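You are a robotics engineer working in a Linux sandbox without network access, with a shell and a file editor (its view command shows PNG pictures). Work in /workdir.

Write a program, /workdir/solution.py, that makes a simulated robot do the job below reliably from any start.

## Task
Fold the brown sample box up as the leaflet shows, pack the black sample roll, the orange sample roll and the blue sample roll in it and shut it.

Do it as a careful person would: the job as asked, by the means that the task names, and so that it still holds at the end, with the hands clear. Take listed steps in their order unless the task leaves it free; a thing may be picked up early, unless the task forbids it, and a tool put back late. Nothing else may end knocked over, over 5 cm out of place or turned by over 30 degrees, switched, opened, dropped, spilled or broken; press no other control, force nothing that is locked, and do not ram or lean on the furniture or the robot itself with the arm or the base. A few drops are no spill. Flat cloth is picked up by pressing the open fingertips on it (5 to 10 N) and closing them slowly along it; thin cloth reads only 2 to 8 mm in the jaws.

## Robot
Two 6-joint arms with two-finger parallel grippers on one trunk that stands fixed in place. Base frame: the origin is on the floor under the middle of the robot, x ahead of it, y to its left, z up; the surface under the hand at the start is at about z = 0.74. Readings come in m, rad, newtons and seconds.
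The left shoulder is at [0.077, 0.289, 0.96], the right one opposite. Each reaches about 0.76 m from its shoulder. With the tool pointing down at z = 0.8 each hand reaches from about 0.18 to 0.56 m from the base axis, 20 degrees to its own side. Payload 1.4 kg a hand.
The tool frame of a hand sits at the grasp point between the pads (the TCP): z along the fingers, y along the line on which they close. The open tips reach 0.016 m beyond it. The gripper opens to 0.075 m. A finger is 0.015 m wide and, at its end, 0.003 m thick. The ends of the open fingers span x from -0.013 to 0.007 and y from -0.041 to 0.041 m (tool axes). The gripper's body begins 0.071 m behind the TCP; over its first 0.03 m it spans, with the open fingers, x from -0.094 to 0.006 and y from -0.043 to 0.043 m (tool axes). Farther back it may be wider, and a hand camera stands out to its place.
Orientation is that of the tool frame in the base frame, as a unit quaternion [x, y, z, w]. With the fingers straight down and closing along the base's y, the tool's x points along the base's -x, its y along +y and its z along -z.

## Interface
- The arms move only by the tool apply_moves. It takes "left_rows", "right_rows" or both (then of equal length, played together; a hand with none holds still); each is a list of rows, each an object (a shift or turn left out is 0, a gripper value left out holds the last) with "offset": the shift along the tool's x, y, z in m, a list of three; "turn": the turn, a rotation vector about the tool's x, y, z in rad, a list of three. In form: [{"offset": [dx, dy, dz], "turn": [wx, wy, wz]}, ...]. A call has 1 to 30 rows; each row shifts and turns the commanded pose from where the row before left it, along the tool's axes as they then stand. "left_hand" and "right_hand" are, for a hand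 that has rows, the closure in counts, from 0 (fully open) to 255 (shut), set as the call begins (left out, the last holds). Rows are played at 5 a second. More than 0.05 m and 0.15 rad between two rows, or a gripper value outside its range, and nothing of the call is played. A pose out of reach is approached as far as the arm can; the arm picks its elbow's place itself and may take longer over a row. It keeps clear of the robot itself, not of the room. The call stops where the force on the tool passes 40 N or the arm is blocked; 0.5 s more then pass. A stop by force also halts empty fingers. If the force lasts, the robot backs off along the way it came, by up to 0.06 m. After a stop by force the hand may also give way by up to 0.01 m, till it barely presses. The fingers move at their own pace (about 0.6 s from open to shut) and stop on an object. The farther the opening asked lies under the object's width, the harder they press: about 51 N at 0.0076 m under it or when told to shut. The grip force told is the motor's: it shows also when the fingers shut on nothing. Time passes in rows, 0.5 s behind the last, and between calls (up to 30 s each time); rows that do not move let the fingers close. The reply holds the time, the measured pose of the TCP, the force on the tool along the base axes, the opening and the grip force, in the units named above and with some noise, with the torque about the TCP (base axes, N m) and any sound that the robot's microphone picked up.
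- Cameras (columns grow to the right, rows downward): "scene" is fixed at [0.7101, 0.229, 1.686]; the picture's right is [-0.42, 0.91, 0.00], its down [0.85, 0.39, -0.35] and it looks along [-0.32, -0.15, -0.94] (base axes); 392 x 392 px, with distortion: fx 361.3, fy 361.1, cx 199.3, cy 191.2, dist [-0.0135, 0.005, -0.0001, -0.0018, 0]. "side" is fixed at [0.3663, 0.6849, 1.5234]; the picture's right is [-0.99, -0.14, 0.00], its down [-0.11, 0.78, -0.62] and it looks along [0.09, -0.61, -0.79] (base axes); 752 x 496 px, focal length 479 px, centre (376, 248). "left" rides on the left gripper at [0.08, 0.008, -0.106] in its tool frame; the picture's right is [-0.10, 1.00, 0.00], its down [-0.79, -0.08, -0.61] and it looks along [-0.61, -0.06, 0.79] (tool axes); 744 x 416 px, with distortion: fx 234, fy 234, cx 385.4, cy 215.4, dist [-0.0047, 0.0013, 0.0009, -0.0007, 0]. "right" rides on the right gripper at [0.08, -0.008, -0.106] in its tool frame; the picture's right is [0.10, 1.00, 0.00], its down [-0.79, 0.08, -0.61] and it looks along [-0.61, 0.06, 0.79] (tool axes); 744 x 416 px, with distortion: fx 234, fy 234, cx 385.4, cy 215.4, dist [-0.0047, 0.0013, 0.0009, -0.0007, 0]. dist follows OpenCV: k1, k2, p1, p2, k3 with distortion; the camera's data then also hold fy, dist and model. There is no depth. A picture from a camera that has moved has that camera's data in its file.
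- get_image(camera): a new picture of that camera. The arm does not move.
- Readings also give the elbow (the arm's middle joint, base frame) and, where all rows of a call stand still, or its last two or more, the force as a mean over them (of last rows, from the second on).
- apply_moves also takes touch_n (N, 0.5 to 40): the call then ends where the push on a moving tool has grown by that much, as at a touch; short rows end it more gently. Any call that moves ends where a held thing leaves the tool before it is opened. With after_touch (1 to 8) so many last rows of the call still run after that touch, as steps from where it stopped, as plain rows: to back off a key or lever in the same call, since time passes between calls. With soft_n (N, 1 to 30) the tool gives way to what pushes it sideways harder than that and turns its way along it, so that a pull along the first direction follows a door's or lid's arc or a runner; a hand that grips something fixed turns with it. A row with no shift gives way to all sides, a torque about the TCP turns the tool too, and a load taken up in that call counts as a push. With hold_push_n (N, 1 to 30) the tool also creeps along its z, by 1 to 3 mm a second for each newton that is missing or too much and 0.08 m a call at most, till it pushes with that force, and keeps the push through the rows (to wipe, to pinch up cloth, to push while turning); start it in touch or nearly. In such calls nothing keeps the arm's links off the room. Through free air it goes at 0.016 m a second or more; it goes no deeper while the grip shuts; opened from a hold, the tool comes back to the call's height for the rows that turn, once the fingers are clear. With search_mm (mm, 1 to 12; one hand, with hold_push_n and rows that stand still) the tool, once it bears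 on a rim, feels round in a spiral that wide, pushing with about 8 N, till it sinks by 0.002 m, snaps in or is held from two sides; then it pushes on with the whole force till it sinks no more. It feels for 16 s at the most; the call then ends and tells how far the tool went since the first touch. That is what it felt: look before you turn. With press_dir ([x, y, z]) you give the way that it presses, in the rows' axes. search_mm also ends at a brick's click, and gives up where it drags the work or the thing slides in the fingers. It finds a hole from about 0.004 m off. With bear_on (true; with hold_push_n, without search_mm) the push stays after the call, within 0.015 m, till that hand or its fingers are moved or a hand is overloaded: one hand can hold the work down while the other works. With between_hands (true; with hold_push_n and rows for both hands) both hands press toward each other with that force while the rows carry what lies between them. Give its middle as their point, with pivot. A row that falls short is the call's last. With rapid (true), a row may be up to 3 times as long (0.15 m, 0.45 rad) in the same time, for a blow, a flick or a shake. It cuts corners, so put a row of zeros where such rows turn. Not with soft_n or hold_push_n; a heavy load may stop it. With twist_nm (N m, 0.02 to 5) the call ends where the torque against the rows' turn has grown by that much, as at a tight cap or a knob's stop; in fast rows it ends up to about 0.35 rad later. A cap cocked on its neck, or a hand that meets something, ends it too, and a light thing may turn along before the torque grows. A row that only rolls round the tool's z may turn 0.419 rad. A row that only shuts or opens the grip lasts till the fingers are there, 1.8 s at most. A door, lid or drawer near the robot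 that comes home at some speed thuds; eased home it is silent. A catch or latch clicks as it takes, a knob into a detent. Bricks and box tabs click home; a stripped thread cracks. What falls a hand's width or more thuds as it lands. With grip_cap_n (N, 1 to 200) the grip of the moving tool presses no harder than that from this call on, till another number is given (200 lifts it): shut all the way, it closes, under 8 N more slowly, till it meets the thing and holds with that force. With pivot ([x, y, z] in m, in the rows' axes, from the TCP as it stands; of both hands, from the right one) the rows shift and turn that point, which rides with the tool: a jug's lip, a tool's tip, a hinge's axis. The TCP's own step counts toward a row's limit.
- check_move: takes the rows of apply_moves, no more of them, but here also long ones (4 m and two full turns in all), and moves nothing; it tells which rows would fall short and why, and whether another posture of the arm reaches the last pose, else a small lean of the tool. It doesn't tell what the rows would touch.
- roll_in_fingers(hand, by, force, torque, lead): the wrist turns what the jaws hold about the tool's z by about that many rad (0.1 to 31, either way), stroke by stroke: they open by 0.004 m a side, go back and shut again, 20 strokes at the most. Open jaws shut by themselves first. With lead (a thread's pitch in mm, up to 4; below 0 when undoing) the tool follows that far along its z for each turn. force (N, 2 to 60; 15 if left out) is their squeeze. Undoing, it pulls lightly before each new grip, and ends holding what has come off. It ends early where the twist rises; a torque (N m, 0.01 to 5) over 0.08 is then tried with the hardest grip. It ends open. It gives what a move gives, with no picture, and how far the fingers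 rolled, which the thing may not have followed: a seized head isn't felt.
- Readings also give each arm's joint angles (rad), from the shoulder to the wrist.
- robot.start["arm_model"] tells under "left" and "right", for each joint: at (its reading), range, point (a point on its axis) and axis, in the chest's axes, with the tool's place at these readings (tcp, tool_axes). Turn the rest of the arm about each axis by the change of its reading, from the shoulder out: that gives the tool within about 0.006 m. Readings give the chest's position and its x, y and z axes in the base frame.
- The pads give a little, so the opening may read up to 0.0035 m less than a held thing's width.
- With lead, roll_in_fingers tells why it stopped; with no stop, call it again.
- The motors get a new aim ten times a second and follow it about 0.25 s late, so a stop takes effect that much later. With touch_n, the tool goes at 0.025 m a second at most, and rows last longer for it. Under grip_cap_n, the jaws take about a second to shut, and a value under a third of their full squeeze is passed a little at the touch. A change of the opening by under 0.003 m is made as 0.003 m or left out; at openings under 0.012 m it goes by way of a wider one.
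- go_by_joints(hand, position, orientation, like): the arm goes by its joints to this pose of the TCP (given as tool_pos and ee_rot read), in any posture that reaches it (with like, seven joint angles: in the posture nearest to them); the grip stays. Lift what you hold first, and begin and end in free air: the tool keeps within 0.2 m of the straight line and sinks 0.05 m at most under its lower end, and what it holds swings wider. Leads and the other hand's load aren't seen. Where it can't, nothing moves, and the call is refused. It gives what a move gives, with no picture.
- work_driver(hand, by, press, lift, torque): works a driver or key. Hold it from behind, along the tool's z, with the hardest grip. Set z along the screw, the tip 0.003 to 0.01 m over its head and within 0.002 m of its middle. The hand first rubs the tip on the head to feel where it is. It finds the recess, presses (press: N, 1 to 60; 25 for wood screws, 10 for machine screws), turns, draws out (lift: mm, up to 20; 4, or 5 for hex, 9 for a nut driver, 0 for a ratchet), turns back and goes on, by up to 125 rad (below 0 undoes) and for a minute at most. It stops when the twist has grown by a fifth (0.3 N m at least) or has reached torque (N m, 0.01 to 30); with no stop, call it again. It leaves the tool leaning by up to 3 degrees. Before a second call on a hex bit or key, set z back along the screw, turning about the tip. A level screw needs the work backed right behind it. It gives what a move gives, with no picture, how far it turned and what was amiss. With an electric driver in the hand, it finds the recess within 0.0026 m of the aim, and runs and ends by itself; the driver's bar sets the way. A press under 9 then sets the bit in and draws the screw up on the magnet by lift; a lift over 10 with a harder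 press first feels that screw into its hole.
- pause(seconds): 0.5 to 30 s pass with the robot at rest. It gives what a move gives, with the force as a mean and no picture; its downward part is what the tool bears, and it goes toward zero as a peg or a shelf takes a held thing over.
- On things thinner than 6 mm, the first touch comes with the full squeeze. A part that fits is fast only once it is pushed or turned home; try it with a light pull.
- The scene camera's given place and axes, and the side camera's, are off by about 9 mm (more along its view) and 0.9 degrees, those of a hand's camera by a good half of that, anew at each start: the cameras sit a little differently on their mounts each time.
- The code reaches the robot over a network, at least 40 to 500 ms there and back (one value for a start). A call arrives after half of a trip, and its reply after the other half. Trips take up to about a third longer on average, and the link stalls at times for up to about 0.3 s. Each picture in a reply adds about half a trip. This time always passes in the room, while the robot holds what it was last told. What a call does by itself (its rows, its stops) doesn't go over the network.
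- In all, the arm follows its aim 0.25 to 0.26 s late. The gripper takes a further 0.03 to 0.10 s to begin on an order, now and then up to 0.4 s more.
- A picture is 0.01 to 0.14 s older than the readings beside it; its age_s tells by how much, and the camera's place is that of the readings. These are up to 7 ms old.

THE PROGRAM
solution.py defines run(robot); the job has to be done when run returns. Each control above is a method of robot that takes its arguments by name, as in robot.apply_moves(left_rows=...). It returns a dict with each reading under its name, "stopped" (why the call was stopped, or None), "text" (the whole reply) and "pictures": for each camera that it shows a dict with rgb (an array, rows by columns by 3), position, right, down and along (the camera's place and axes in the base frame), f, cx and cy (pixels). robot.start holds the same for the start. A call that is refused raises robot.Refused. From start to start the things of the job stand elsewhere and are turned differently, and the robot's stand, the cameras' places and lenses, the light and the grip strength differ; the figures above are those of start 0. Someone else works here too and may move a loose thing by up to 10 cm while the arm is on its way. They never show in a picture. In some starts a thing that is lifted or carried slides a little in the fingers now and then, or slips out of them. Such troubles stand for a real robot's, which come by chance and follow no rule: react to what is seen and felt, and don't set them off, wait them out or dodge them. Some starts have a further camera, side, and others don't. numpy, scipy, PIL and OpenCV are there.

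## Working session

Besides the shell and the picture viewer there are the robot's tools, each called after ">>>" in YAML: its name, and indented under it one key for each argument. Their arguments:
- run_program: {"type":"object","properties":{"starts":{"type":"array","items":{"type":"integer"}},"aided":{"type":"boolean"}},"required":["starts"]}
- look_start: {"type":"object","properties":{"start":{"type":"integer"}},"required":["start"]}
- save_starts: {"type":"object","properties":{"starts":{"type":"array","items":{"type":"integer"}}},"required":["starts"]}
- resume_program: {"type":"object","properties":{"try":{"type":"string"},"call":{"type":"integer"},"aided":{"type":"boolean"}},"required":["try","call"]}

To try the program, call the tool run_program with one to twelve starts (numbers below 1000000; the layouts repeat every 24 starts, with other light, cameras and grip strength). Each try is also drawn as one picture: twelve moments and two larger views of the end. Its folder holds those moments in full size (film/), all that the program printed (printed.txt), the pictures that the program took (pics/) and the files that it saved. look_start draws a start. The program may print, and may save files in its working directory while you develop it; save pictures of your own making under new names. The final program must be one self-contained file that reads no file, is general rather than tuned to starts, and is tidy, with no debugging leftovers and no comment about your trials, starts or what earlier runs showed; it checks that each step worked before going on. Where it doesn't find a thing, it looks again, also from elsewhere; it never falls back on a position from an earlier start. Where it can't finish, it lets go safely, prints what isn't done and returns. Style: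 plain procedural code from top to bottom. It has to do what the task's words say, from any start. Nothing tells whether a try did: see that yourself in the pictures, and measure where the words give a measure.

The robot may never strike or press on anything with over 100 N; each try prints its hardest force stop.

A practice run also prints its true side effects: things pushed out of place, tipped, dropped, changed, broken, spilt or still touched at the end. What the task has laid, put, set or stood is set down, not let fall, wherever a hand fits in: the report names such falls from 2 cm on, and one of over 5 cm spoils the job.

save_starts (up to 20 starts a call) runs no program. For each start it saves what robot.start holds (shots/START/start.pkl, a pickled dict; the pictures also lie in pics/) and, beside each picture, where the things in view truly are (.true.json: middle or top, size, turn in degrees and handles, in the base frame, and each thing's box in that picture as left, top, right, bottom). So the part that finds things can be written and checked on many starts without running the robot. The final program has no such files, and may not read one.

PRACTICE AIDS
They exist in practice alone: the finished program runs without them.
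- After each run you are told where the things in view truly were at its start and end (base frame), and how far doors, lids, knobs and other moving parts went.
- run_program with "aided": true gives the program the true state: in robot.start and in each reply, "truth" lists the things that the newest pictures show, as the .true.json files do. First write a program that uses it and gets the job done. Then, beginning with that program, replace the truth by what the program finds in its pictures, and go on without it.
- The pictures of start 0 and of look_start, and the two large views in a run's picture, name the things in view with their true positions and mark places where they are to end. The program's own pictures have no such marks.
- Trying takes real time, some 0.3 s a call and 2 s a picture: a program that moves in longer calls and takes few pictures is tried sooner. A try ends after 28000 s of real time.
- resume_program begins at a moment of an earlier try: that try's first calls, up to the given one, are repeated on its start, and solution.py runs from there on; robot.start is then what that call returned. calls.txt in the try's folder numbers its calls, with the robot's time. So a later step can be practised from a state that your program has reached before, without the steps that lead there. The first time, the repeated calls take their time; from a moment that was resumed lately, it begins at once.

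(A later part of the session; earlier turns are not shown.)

```bash
cd /workdir; cat src/e_fold.py
```

```text
# ------------------------------------------------------------------ where to work

PLACE_GRID = np.stack(np.meshgrid(np.arange(0.315, 0.516, 0.0125), np.arange(-0.045, 0.29, 0.025), np.arange(-40, 56, 5),
                                  indexing='ij'), -1)
PLACES = PLACE_GRID.reshape(-1, 3)


def place_of(box):
    return np.array([box[0, 3], box[1, 3], yaw_of(box)])


def lying_at(places):
    boxes = np.tile(np.eye(4), (*places.shape[:-1], 1, 1))
    yaw = places[..., 2]
    boxes[..., 0, 0], boxes[..., 0, 1], boxes[..., 1, 0], boxes[..., 1, 1] = cos(yaw), -sin(yaw), sin(yaw), cos(yaw)
    boxes[..., :2, 3], boxes[..., 2, 3] = places[..., :2], TABLE
    return boxes


def rate(hand, boxes, ways, near=None):
    """For each box pose and each way (a row of tool poses in the box's frame), the ease of its hardest pose."""
    return ease(hand, boxes[..., None, None, :, :] @ ways, near).min(-1)


def rank(ways):
    return np.linspace(0, 0.12, len(ways))


def rate_places(*needs):
    """How well each of PLACES suits all needs, which are pairs of a hand and its ways, best way first."""
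    worth = np.minimum(room(lying_at(PLACES)), 0.6)
    for hand, ways in needs:
        open_places = worth > 0
        suits = rate(hand, lying_at(PLACES[open_places]), ways) - rank(ways)
        worth[open_places] = np.minimum(worth[open_places], suits.max(-1))
    near_by = ndimage.grey_erosion(worth.reshape(PLACE_GRID.shape[:3]), footprint=ndimage.generate_binary_structure(3, 1))
    return np.where(worth > 0, (worth + near_by.ravel().clip(0)) / 2, worth)


def best_way(hand, ways, near=None):
    suits = np.minimum(rate(hand, now.box, ways, near), 0.6) - rank(ways)
    return int(suits.argmax()), suits.max()


def journey(places):
    way = places - place_of(now.box)
    return np.hypot(way[..., 0], way[..., 1]) + 0.003 * np.abs(way[..., 2])


def command_for(hand, tool, box=None):
    """The pose to ask for, so that the fingers stand at this pose in the box as the hand's own camera saw it."""
    return (now.seen[hand] if box is None else box) @ tool @ shift(-now.tips[hand])


def pushing(hand, tool, force, point=TIP, box=None):
    box = now.seen[hand] if box is None else box
    return loaded(hand, command_for(hand, tool, box), box[:3, :3] @ force, point)


def in_box(hand):
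    return inverse(now.seen[hand]) @ reading(hand) @ shift(now.tips[hand])


def approach(hand, tool, width, height=0.83):
    set_jaws(hand, width, rows=1)
    now.seen[hand] = now.box
    travel(hand, command_for(hand, tool), height)
    look(hand)


def withdraw(hand, rise=0.06):
    move(hand, reading(hand), shift(Z * rise) @ reading(hand))
    look(hand)


# ------------------------------------------------------------------ sliding the blank

def drag_to(hand, goal):
    """Press on a side wall and its ear, which are small enough to turn on the table, and slide toward goal."""
    push, parts = 11, np.linspace(0, 1, 7)
    spots = [(0.101 * su, 0.08 * sv, CARD) for su, side in ((-1, 'left side'), (1, 'right side')) for sv in (-1, 1)
             if now.folds[side] < 15]
    tools = np.array([tip_at(spot, downward(yaw, pitch)) for pitch in (0, 15, -15, 28, -28) for yaw in (0, 180)
                      for spot in spots])
    start = place_of(now.box)
    boxes = lying_at(start + np.outer(parts, goal - start))
    suits = np.minimum.accumulate(rate(hand, boxes, np.stack([shift(Z * z) @ tools for z in (-0.012, 0.05)], 1)))
    reached = (suits > 0.25).sum(0)
    worth = reached + np.minimum(suits[reached - 1, np.arange(len(tools))], 0.6) - 0.02 * np.arange(len(tools))
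    tool, count = tools[worth.argmax()], reached[worth.argmax()]
    if count < 2:
        raise Stuck('the blank lies where I cannot slide it')
    approach(hand, shift(Z * 0.05) @ tool, 0.055)
    move(hand, command_for(hand, shift(Z * 0.01) @ tool))
    look(hand)
    move(hand, pushing(hand, tool, -push * Z), step=0.01)
    boxes = boxes[:count] @ inverse(boxes[0]) @ now.seen[hand]
    spot = carried(boxes @ tool, TIP)
    lead = 0.3 * (spot[-1] - spot[0]) / np.linalg.norm(spot[-1] - spot[0])
    move(hand, *[loaded(hand, command_for(hand, tool, box), push * (lead - Z)) for box in boxes[1:]],
         step=0.015, turn_step=0.07)
    for _ in range(4):
        goal, read = command_for(hand, tool, boxes[-1]), reading(hand)
        short, turn = (carried(goal, TIP) - carried(read, TIP)) * [1, 1, 0], np.degrees(turn_between(read, goal)[2])
        if np.linalg.norm(short) < 0.005 and abs(turn) < 2:
            break
        move(hand, shift(short) @ spin(Z, turn, carried(now.command[hand], TIP)) @ now.command[hand], step=0.015)
    now.box = boxes[-1]
    withdraw(hand, 0.05)


def drag_for(*needs):
    for _ in range(5):
        if suits_now(*needs):
            return
        drag_to('left', PLACES[(rate_places(*needs) - 0.5 * journey(PLACES)).argmax()])


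# ------------------------------------------------------------------ holding the card down, and pushing it

def clearance(tools, width, points):
    """Least gap between the gripper, at each of these poses, and the points."""
    x, y, z = np.moveaxis(carried(inverse(tools), points), -1, 0)
    y, up = np.abs(y) - width / 2, TIP[2] - z
    back = 0.0025 + np.maximum(0.18 * up, 0.43 * up - 0.0075)
    finger = np.max([x - 0.007, (-0.005 - up - x) * 0.7, -0.052 - x, -y, y - back, -up, up - 0.09], 0)
    body = np.max([x - 0.008, -0.094 - x, y + width / 2 - 0.045, 0.083 - up], 0)
    camera = np.max([x - 0.1, -x, y + width / 2 - 0.025, 0.1 - up, up - 0.15], 0)
    return np.min([finger, body, camera], 0).min(-1)


def leaning(yaw, toward, lean):
    """Fingers down, then the wrist leant toward a heading."""
    return spin(heading(toward + 90), lean) @ downward(yaw)


def hold_ways(u, v, headings, leans=(20, 30, 10)):
    """Ways to stand the shut fingers on a spot of the card, leaning out toward one of the headings."""
    tools = np.array([tip_at((u, v, CARD), leaning(yaw, toward, lean))
                      for toward in headings for lean in leans for yaw in range(0, 360, 30)])
    return np.stack([shift(Z * z) @ tools for z in (0, 0.06, -0.015)], 1)


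def hold_down(hand, ways, work, force):
    """Press the card on the table, clear of the poses at which the other hand will work."""
    index, suits = best_way(hand, ways, arm_balls(OTHER[hand], now.box @ work))
    print('hold', index, suits)
    park(OTHER[hand])
    approach(hand, ways[index, 1], 0)
    settle(hand, command_for(hand, shift(0.012 * Z) @ ways[index, 0]))
    move(hand, pushing(hand, ways[index, 0], force * Z), pushing(hand, ways[index, 0], force), step=0.012)


def lead(hand, tools, pushes, force, most, stride=4):
    """Push along a path of tool poses against an unknown load, by feeling how far the hand lags. True at its end."""
    tips, done = carried(tools, TIP), 0
    for _ in range(len(tools)):
        aim = min(done + stride, len(tools) - 1)
        if not move(hand, pushing(hand, tools[aim], force * pushes[aim]), step=0.015):
            return False
        tip = carried(in_box(hand), TIP)
        done = np.linalg.norm(tips[:aim + stride] - tip, axis=1).argmin()
        tell(f'  {aim} {done} f{force:.1f}', hand)
        if done >= len(tools) - 2:
            return True
        if force >= most and done <= aim - stride:
            return False
        force = np.clip(force + np.clip(200 * (tips[aim] - tip) @ pushes[aim], -2, 2), 0, most)
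    return False


# ------------------------------------------------------------------ holding card by its faces

BACK = shift(-0.045 * Z)
OVERBENT, SLACK = 148, 15


def grips_on(spot, headings):
    """Tool poses in the flat blank, with the fingertips at a spot and the card between the pads."""
    return np.array([tip_at((*spot, CARD / 2), pose_of((0, 0, 0), np.c_[np.cross(up, heading(h)), up, heading(h)]))
                     for h in headings for up in (Z, -Z)])


def rest_after(angle):
    """Where a crease springs back to when it has been kept at this angle for a while."""
    return 0.61 * angle - 2


def leading(panel, grips, stages):
    """For each grip: backed off and at the panel where it is, through stages of the folds, and backed off again."""
    tools = np.array([frame(panel, {**now.folds, **stage}) for stage in stages]) @ grips[:, None]
    entry = tools[:, :1].copy()
    entry[..., :3, 3] += carried(frame(panel, now.folds) @ grips[:, None], TIP) - carried(entry, TIP)
    return np.concatenate([entry @ BACK, entry, tools, tools[:, -1:] @ BACK], 1)


def turning(panel, grips, first, last):
    return leading(panel, grips, [{panel: angle} for angle in (*np.linspace(first, last, 6), 0.8 * last, rest_after(last))])


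def take(hand, panel, tool, width=0.03):
    """Bring the open jaws over a panel, following it if it is seen elsewhere, and shut them. True if they hold it."""
    grip = inverse(frame(panel, now.folds)) @ tool
    approach(hand, tool @ BACK, width)
    settle(hand, command_for(hand, frame(panel, now.folds) @ grip @ shift(-0.03 * Z)))
    look(hand)
    move(hand, trailed(hand, command_for(hand, frame(panel, now.folds) @ grip)), step=0.015)
    set_jaws(hand, 0, 60, 4)
    return opening(hand) > 0.001


def carry_for(hand, tool, *needs):
    """With the box held at this tool pose, bring it to the best place for what comes next."""
    start = place_of(now.seen[hand])
    worth = rate_places(*needs)
    places = PLACES[worth > 0]
    boxes = lying_at(start + np.array([0.33, 0.67, 1])[:, None, None] * (places - start))
    holdable = rate(hand, boxes, np.array([[tool, tool @ BACK]]))[..., 0].min(0)
    worth = np.minimum(worth[worth > 0], 2 * holdable) - 0.5 * journey(places)
    if len(places) and holdable[worth.argmax()] > 0:
        print('carry', places[worth.argmax()], worth.max())
        boxes = boxes[:, worth.argmax()] @ inverse(lying_at(start)) @ now.seen[hand]
        move(hand, *[command_for(hand, shift(0.003 * Z) @ tool, box) for box in boxes], command_for(hand, tool, boxes[-1]),
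             step=0.02, turn_step=0.1)
        now.box, now.seen[hand] = boxes[-1] @ inverse(now.seen[hand]) @ now.box, boxes[-1]


def overbend(hand, way, seconds=20, follow=True):
    """Lead a held panel along its way, keep it a while at the farthest, and bring it back to its rest."""
    move(hand, *[command_for(hand, tool) for tool in way[3:-3]]); tell('  there', hand)
    if follow:
        look(hand)
    settle(hand, command_for(hand, way[-4])); tell('  settled', hand)
    wait(seconds)
    move(hand, *[command_for(hand, tool) for tool in way[-3:-1]])


def let_go(hand, tool, width=0.025):
    set_jaws(hand, width)
    move(hand, command_for(hand, tool @ BACK))
    look(hand)


# ------------------------------------------------------------------ the side walls

SIDES = ('right side', 'left side')
WIDE = 0.034


def heaved(angle):
    """The blank, turned up about the crease of its left side wall."""
    return inverse(frame('left side', {'left side': angle}))


def edge_pad(angle, yaw, lean, pitch, up=0.0, out=0.0):
    """Open jaws, leant out over the right side wall; the outer pad meets its cut edge, so far up from the tip."""
    spot = carried(heaved(angle), (0.1198 + out, 0.02, 0.0005))
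    return tip_at(spot, spin(Y, lean) @ downward(yaw, pitch), TIP - up * Z - Y * sin(yaw) * WIDE / 2)


HEAVES = [(lean, yaw, pitch) for lean in (20, 12) for yaw, pitch in ((-90, 12), (-90, 0), (-90, 24), (90, -12), (90, -24))]
NUDGE, HEAVE = np.array([0, 4, 10, 16, 22, 28]), np.array([3.5, 8, 15, 25, 35, 45, 55, 64])


def heave_ways():
    """Above the edge; pressing on it while the blank is nudged up; under it while the blank is heaved up."""
    return np.array([[shift(0.012, 0, 0.05) @ edge_pad(0, yaw, lean, pitch),
                      *[edge_pad(angle, yaw, 12 - 0.3 * angle, pitch) for angle in NUDGE],
                      *[edge_pad(angle, yaw, lean, pitch, np.interp(angle, (4, 50), (0.012, 0.017))) for angle in HEAVE]]
                     for lean, yaw, pitch in HEAVES])


def clamp_ways():
    ways = hold_ways(-0.094, -0.03, (-135, -110, -160))
    lifted = np.vstack([carried(heaved(angle), surface({}, ['floor', 'front wall', 'inner wall'])) for angle in (35, 70)])
    return ways[clearance(ways[:, 0], 0, lifted) > 0.004]


def heave_needs():
    return [('left', heave_ways()[:, ::2]), ('right', clamp_ways())]


def nudge_blank(above, tools):
    """Friction on the cut edge lifts the blank far enough for the crease to keep it a little off the table."""
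    approach('left', above, WIDE, 0.8)
    settle('left', command_for('left', shift(0.01, 0, 0.008) @ tools[0]))
    look('left')
    move('left', *[pushing('left', tools[0], force) for force in (-4 * Z, -7 * X - 3 * Z)], step=0.012)
    up = [pushing('left', tool, heaved(angle)[:3, :3] @ (Z - 7 * X)) for tool, angle in zip(tools, NUDGE)]
    move('left', *up, step=0.025); tell('  nudged', 'left')
    move('left', *up[:1:-1], command_for('left', shift(0.02 * X) @ tools[2]), step=0.02); tell('  back', 'left')


def take_right_side():
    """Clamp the left side wall and heave the blank up by its other edge, which ends between the fingers."""
    ways = heave_ways()
    index, suits = best_way('left', ways)
    print('heave', index, suits)
    above, nudges, heaves = np.split(ways[index], [1, 1 + len(NUDGE)])
    hold_down('right', clamp_ways(), ways[index], -20 * Z + 3 * X)
    nudge_blank(above[0], nudges)
    move('left', command_for('left', shift(0.02, 0, 0.006) @ heaves[0]))
    move('left', pushing('left', shift(0.016 * X) @ heaves[0], -2 * Z), step=0.012); tell('  low', 'left')
    for tool, angle in zip(heaves, HEAVE):
        move('left', pushing('left', tool, heaved(angle)[:3, :3] @ (Z - np.interp(angle, (15, 55), (4, 0)) * X)), step=0.015)
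        tell(f'  {angle}', 'left')
    set_jaws('left', 0, 60, 4); tell('  shut', 'left')
    grip = grips_on((0.103, 0.02), [180 - HEAVES[index][2] * sin(HEAVES[index][1])])[int(HEAVES[index][1] < 0)]
    lower = [heaved(angle) @ frame('right side', {'right side': fold}) @ grip for angle, fold in ((68, 8), (40, 38), (20, 60), (0, 82))]
    move('left', command_for('left', lower[0]))
    wait(15); tell('  held', 'left')
    move('left', command_for('left', lower[1])); tell('  ', 'left')
    move('right', reading('right'), command_for('right', shift(-0.01, -0.03, 0.06) @ in_box('right')))
    park('right')
    move('left', *[command_for('left', tool) for tool in lower[2:]])
    look('left')
    return grip


def side_grips(side):
    su = np.sign(PANELS[side][1][0])
    return np.vstack([grips_on((0.102 * su, v), [90 + 90 * su + slant]) for slant in (0, 15, -15, 30, -30) for v in (0, -0.04)])


def side_takes(side):
    return turning(side, side_grips(side), min(now.folds[side] + SLACK, 90), 90)[:, [0, 1, 4, 7]]


def fold_held_side(side, grip, last, next_needs):
    way = turning(side, grip[None], 90, last)[0]
    carry_for('left', way[2], ('left', way[None, 2:]))
    overbend('left', shift(-0.003 * Z) @ way, follow=False)
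    now.folds[side] = rest_after(last)
    carry_for('left', way[-2], *next_needs())
    let_go('left', way[-2])


def fold_side(side, last, next_needs):
    takes, turns = side_takes(side), turning(side, side_grips(side), 90, last)[:, [2, 5, 7]]
    suits = np.minimum(rate('left', now.box, takes), 0.4) - rank(takes)
    for i in np.argsort(-suits)[:6]:
        suits[i] += 1 + min(rate_places(('left', turns[i:i + 1])).max(), 0.4)
    index = suits.argmax()
    print('side', index, suits.max())
    if take('left', side, takes[index, 1]):
        move('left', *[command_for('left', tool) for tool in takes[index, 2:]])
        look('left')
        fold_held_side(side, side_grips(side)[index], last, next_needs)


def wall_grips(slants):
    return np.array([frame(side, {side: np.clip(now.folds[side], 72, 90)}) @ grip
                     for slant, v in slants for su, side in zip((1, -1), SIDES) if now.folds[side] > 50
                     for grip in grips_on((0.099 * su, v), [90 + 90 * su + su * slant])])


def side_at(tool):
    return SIDES[int(tool[0, 3] < 0)]


def suits_now(*needs):
    here = min(room(now.box), *[best_way(hand, ways)[1] for hand, ways in needs])
    return here > min(0.6 * rate_places(*needs).max(), 0.25)


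def move_box_for(*needs):
    """Take the box by a side wall and set it where it suits the needs."""
    for _ in range(3):
        if suits_now(*needs):
            return
        start, goal = place_of(now.box), PLACES[(rate_places(*needs) - 0.5 * journey(PLACES)).argmax()]
        tools = wall_grips([(slant, v) for slant in (0, 20, -20) for v in (0.03, -0.03)])
        ways, boxes = np.stack([tools, tools @ BACK], 1), lying_at(np.linspace(start, goal, 5))
        worth = {hand: np.minimum.accumulate(rate(hand, boxes, ways)).clip(0, 0.5).sum(0) - rank(ways) for hand in SIGN}
        hand = max(SIGN, key=lambda hand: worth[hand].max())
        tool = tools[worth[hand].argmax()]
        park(OTHER[hand])
        if take(hand, side_at(tool), tool):
            carry_for(hand, tool, *needs)
        let_go(hand, tool, 0.035)


# ------------------------------------------------------------------ the ears

BACK_EARS, FRONT_EARS = ('left back ear', 'right back ear'), ('left front ear', 'right front ear')


def floor_holds(v):
    ways = hold_ways(0, v, 90 * np.sign(v) + np.array([0, 30, -30]), (20, 30, 10))
    return ways[clearance(ways[:, 0], 0, surface(now.folds, BACK_EARS + FRONT_EARS)) > 0.005]


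def ear_ways(ear, first, last):
    su, sv = np.sign(PANELS[ear][1])
    grips = grips_on((0.104 * su, 0.116 * sv), 90 + 90 * su + su * sv * np.array([12, 0, 24, -10]))
    ways = turning(ear, grips, first, last)
    return ways[clearance(ways[:, -4], CARD, surface(now.folds, [PANELS[ear][0]])) > 0.002]


def ear_needs(hand, ears):
    return [*[(hand, ear_ways(ear, -8, OVERBENT)[:, [2, 4, 6, 7]]) for ear in ears],
            (OTHER[hand], floor_holds(-0.108 * SIGN[hand]))]


def best_ear_way(hand, ear, aim, near=None):
    for last in (aim, 125, 100, 75):
        ways = ear_ways(ear, now.folds[ear] + SLACK, last)
        index, suits = best_way(hand, ways, near)
        if suits > 0.05:
            break
    print('ear', last, index, suits)
    return ways[index], last


def fold_ears(hand, ears, aim, enough):
    move_box_for(*ear_needs(hand, ears))
    work = np.vstack([best_ear_way(hand, ear, aim)[0] for ear in ears])
    hold_down(OTHER[hand], floor_holds(-0.108 * SIGN[hand]), work, -18 * Z)
    for ear in ears:
        for _ in range(3):
            way, last = best_ear_way(hand, ear, aim, arm_balls(OTHER[hand], reading(OTHER[hand])))
            if take(hand, ear, way[1]):
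                overbend(hand, way, 15 if last == aim else 0.5)
            let_go(hand, way[-2]); tell('ear', hand)
            if now.folds[ear] > enough:
                break
    park(hand)
    withdraw(OTHER[hand])
```

```bash
cd /workdir; cat src/f_front.py src/z_dev.py exp/h7.py exp/h5.py
```

```text
# ------------------------------------------------------------------ tipping the box by a side wall

def tipping_ways():
    """Ways to hold a side wall and tip the box forward about its front crease."""
    tips = np.array([spin(X, angle, np.array([0, -0.0866, 0])) for angle in np.linspace(0, 55, 6)])
    grips = wall_grips([(slant, -0.05) for slant in (22, 12, 32, 0)])
    return np.concatenate([grips[:, None] @ BACK, tips @ grips[:, None]], 1)


def tip_box(hand, *needs):
    """Tip the box onto its front wall: the table bends that wall, which then stays off the table."""
    index, suits = best_way(hand, tipping_ways())
    print('tip', index, suits)
    tools = tipping_ways()[index, 1:]
    park(OTHER[hand])
    if take(hand, side_at(tools[0]), tools[0]):
        for i, tool in enumerate(tools[1:]):
            move(hand, pushing(hand, tool, -min(3 + i, 6) * Z))
            tell('  tip', hand)
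        wait(8)
        move(hand, *[command_for(hand, tool) for tool in tools[::-1]])
        carry_for(hand, tools[0], *needs)
    let_go(hand, tools[0], 0.035)


# ------------------------------------------------------------------ the front wall

def strip(front, top, inner):
    return frame('inner wall', {'front wall': front, 'wall top': top, 'inner wall': inner})


# front wall, wall top, inner wall; the tool's lean; the push along v and z
ROLL_OVER = [(18, 0, 0, 28, 0, 0), (36, 1, 1, 28, 0, 1), (55, 3, 2, 28, 1, 1), (76, 6, 4, 25, 2, 0), (88, 14, 9, 20, 3, -1),
             (89, 35, 12, 14, 3, -3), (89, 55, 12, 8, 2, -5), (89, 75, 40, 4, 0, -12)]
ROLL_WIDTH, ROLL_AT = 0.05, -0.03


def roll_over_ways():
    """The finger that is nearer to the lid follows one spot of the inner wall; the other ends outside the front wall."""
    ways = []
    for pitch in (25, 18, 32):
        tools = [tip_at(carried(strip(*folds), (ROLL_AT, -0.16, 0)), spin(X, lean) @ downward(0, pitch),
                        TIP + Y * (ROLL_WIDTH / 2 + 0.001)) for *folds, lean, _, _ in ROLL_OVER]
        pinch, aside = [tip_at((ROLL_AT, -0.0832, 0.015), downward(0, each)) for each in (pitch, 38)]
        start = shift(0, -0.025, 0) @ tools[0]
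        ways.append([shift(0.06 * Z) @ start, start, *tools, pinch, aside, shift(0.06 * Z) @ aside])
    return np.array(ways)


def top_press_ways():
    tools = np.array([tip_at((u, -0.082, 0.041), leaning(yaw, toward, lean)) for lean, toward in
                      ((0, 0), (12, 90), (12, 180), (20, 90), (20, 135)) for u in (0.045, 0.06) for yaw in (90, -90, 60, -60)])
    return np.stack([shift(Z * z) @ tools for z in (0, 0.04, -0.02)], 1)


def press_wall_top(hand):
    ways = top_press_ways()
    index, suits = best_way(hand, ways, arm_balls(OTHER[hand], reading(OTHER[hand])))
    print('press', index, suits)
    tool, above, _ = ways[index]
    move(hand, reading(hand), shift(0.08 * Z) @ reading(hand))
    move(hand, *[command_for(hand, each) for each in (shift(0, 0.06, 0.01) @ above, above)])
    look(hand)
    settle(hand, command_for(hand, shift(0.015 * Z) @ tool))
    for push in (5, 12, 20, 28, 35):
        move(hand, pushing(hand, tool, -push * Z), step=0.008)
        tell(f'  push {push}', hand)
    now.robot.get_image(camera=OTHER[hand])
    withdraw(hand)


def roll_front_wall_over(hand):
    ways = roll_over_ways()
    index, suits = best_way(hand, ways)
    print('roll', index, suits)
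    above, start, *tools, pinch, aside, clear = ways[index]
    hold_down(OTHER[hand], floor_holds(0.025), ways[index], -25 * Z)
    approach(hand, above, ROLL_WIDTH)
    settle(hand, command_for(hand, start))
    for tool, stage in zip(tools[:-2], ROLL_OVER):
        move(hand, pushing(hand, tool, [0, *stage[-2:]]), step=0.012)
        tell(f'  {stage[:3]} {(carried(tool, TIP) * 1000).round()}', hand)
    for push in np.arange(1.5, -6, -1.5):
        move(hand, pushing(hand, tools[-2], [0, push, -4]), step=0.012); tell(f'  ready {push}', hand)
        move(hand, pushing(hand, tools[-1], [0, push - 1, -12]), step=0.012); tell(f'  down {push}', hand)
        if carried(in_box(hand), TIP)[2] < 0.028:
            break
    move(hand, *[pushing(hand, pinch, -3 * Z)] * 5, width=0, grip_cap_n=200)
    tell('pinch', hand)
    set_jaws(hand, 0, 14)
    move(hand, command_for(hand, aside))
    tell('aside', hand); mark('pinch')
    press_wall_top(OTHER[hand])
    set_jaws(hand, 0.04)
    move(hand, reading(hand), command_for(hand, clear))
    look(hand)


def roll_over_needs():
    return [('left', floor_holds(0.025)), ('left', top_press_ways()), ('right', roll_over_ways()[:, 1::2])]


# ================= development overlay
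import pickle, base64, time
np.set_printoptions(precision=3, suppress=True, linewidth=200)
OLD = {}; exec(OLDSRC, OLD); SH = OLD['SH']; TR = {}
class Spy:
    def __init__(s, robot, n): s.r = robot; s.n = n; s.start = robot.start; s.note(robot.start, 'start')
    def note(s, r, name):
        tr = r.get('truth')
        if tr: TR.update({t['name'].replace('brown sample box', '').strip(): t for t in (tr['things'] if isinstance(tr, dict) else tr)})
        if tr and 'lid' in (names := [t['name'].replace('brown sample box', '').strip() for t in (tr['things'] if isinstance(tr, dict) else tr)]) and 'back wall' not in names: guess_bw()
        with open('log.pkl', 'ab') as f: pickle.dump((s.n, name, {k: v for k, v in r.items() if k != 'pictures'}, dict(getattr(now, 'command', {})), dict(TR)), f)
        ex = [l for l in r['text'].split('\n') if l and not l.startswith(('left_', 'right_', 'chest', 't:', 'stopped')) and 'allow a turn' not in l and 'stops so far' not in l]
        if name == 'apply_moves' and (ex or r['stopped']): print('   |', s.n, str(r['stopped'] or '')[:80], ' / '.join(ex)[:170])
    def __getattr__(s, name):
        def call(**kw):
            s.n += 1; r = getattr(s.r, name)(**kw); s.note(r, name); return r
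        return call
def guess_bw():
    p = carried(inverse(tbox()), TR['lid']['pivot']); TR['back wall'] = {'now': float(np.degrees(np.arctan2(p[2] - 0.0015 - 2 * (TR['']['centre'][2] - 0.7415), p[1] - 0.0866)))}
def tfolds(): return {k: TR[k]['now'] if k in TR else 0 for k in SH}
def tbox(): return lying(*TR['']['centre'][:2], TR['']['yaw'])
def tell(tag='', hand=None):
    s = f"{now.robot.n} {tag} " + ' '.join(f'{SH[k]}{v:.0f}' for k, v in tfolds().items() if abs(v) > 2.5 and (not WATCH or SH[k] in WATCH)) + ' box %.3f %.3f %.0f' % (*TR['']['centre'][:2], TR['']['yaw']) + (' tilt%d' % TR['']['tilt'] if TR['']['tilt'] else '')
    if hand: s += f" tip{(carried(in_box(hand), TIP) * 1000).round().astype(int).tolist()} w{opening(hand) * 1000:.1f} F{(now.box[:3, :3].T @ now.reply[hand + '_contact_force']).round().astype(int).tolist()}".replace(', ', ',')
    print(s)
WATCH = []; DRY = False
import builtins
def print(*a):
    if DRY: return builtins.print(*a)
    with open('out.txt', 'a') as f: builtins.print(*[round(x, 2) if isinstance(x, float) else x for x in a], file=f)
def tup(T): return T[:3, 3].copy(), T[:3, :3].copy()
def look(hand):
    cam = now.robot.get_image(camera=hand)['pictures'][hand]; po = OLD['toolof'](hand, cam); w = opening(hand)
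    if hand not in now.white:
        c = OLD['find_tips'](cam, po, w); print('tips', hand, c[0] * 1000, c[2]); now.tips[hand], now.white[hand] = c[:2]
    now.folds = tfolds()
    if TR['']['tilt'] < 6: now.box = tbox()
    f = OLD['fit']([(cam, *OLD['colours'](cam, now.white[hand]), OLD['gripper_mask'](cam, (po[0] + po[1] @ now.tips[hand], po[1]), w).astype(np.float32))], tup(now.box), {SH[k]: v for k, v in now.folds.items()}, {})
    if f is None or f['found'] < 25: print('   poor fit', f and f['found'])
    if f is not None: now.seen[hand] = pose_of(*f['box'])
def room(boxes):
    return np.minimum((0.605 - carried(boxes, corners(now.folds))[..., 0].max(-1)) / 0.02, (carried(boxes, (0, 0.068, 0))[..., 0] - 0.28) / 0.03)
def mark(name):
    tell('MARK ' + name); pickle.dump((now.robot.n, {k: v for k, v in vars(now).items() if k not in ('robot', 'reply')}, TR), open(f'state_{name}.pkl', 'wb'))
def traced(name):
    f = globals()[name]
    def g(*a, **k):
        r = f(*a, **k); tell(name + ('' if r is None else f'={r}'), a[0] if a and isinstance(a[0], str) and a[0] in SIGN else None); return r
    globals()[name] = g
def begin(robot):
    n = 0
    if STATE: n, st, tr = pickle.loads(base64.b64decode(STATE)); vars(now).update(st); TR.update(tr)
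    now.robot = Spy(robot, n); now.reply = robot.start
    if 'left_tool_pos' not in now.reply: now.reply = now.robot.pause(seconds=0.5)
    if not STATE:
        now.command = {h: reading(h) for h in SIGN}; now.tips = {h: np.zeros(3) for h in SIGN}; now.white = {}; now.box, now.folds = tbox(), tfolds(); now.seen = {h: now.box for h in SIGN}
def calib(hand):
    set_jaws(hand, 0.075); travel(hand, shift(0.36, 0.3 * SIGN[hand], 0.85) @ downward(0)); look(hand)
for n in ('drag_to','hold_down','fold_held_side','take','move_box_for','tip_box'): traced(n)
def tray(robot):
    park('right'); calib('left'); calib('right'); park('right'); WATCH[:]='LS RS BW'.split()
    drag_for(*heave_needs()); mark('placed')
    grip=take_right_side(); mark('heaved')
    if opening('left')<0.001: return
    fold_held_side('right side',grip,OVERBENT,lambda:[('left',side_takes('left side'))]); mark('rs')
    if now.folds['left side']<15: return
    fold_side('left side',OVERBENT,lambda:ear_needs('left',BACK_EARS)); mark('sides'); WATCH[:]='LS RS LBE RBE'.split()
    if min(now.folds[s] for s in SIDES)<60: return
    fold_ears('left',BACK_EARS,150,80); mark('be'); WATCH[:]='LS RS LFE RFE FW WT IW'.split()
    fold_ears('right',FRONT_EARS,144,78); mark('fe')
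    move_box_for(('right',tipping_ways()))
    tip_box('right',*roll_over_needs()); mark('strip')
    move_box_for(*roll_over_needs())
    roll_front_wall_over('right'); mark('fw')
def run(robot):
    begin(robot); tray(robot)
def run(robot):
    begin(robot); WATCH[:]='BW LID FL'.split()
    stop, above = stop_ways()[best_way('right', stop_ways())[0]]
    tools,_=lid_push(60,180,*LID_PUSHES[0])
    tell('go','left'); tell('go','right')
    settle('right', command_for('right', shift(0, -0.002, 0.036) @ stop)); look('right')
    settle('right', command_for('right', shift(0, -0.002, 0.036) @ stop)); tell('ready','right')
    base=now.command['right']; inward=now.box[:3,1]
    for push in range(0,16,2):
        move('right', loaded('right', shift(0.012*inward) @ base, push*inward), step=0.008); tell(f'  tuck {push}', 'right'); tell('  ','left')
        if now.folds['lid']>81 or tfolds()['lid']>81: break
    move('right', base)
    mark('tucked')
    for push in (5, 10, 16, 24):
        move('left', pushing('left', tools[-1], -push * Z), step=0.012); tell(f'  press {push}', 'left')
    look('right'); mark('pressed')
    wait(20)
    for tool in tools[:-14:-3]:
        move('left', command_for('left', shift(0.004 * Z) @ tool), step=0.012); tell('  ease', 'left')
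    wait(10); look('right'); tell('end')
```

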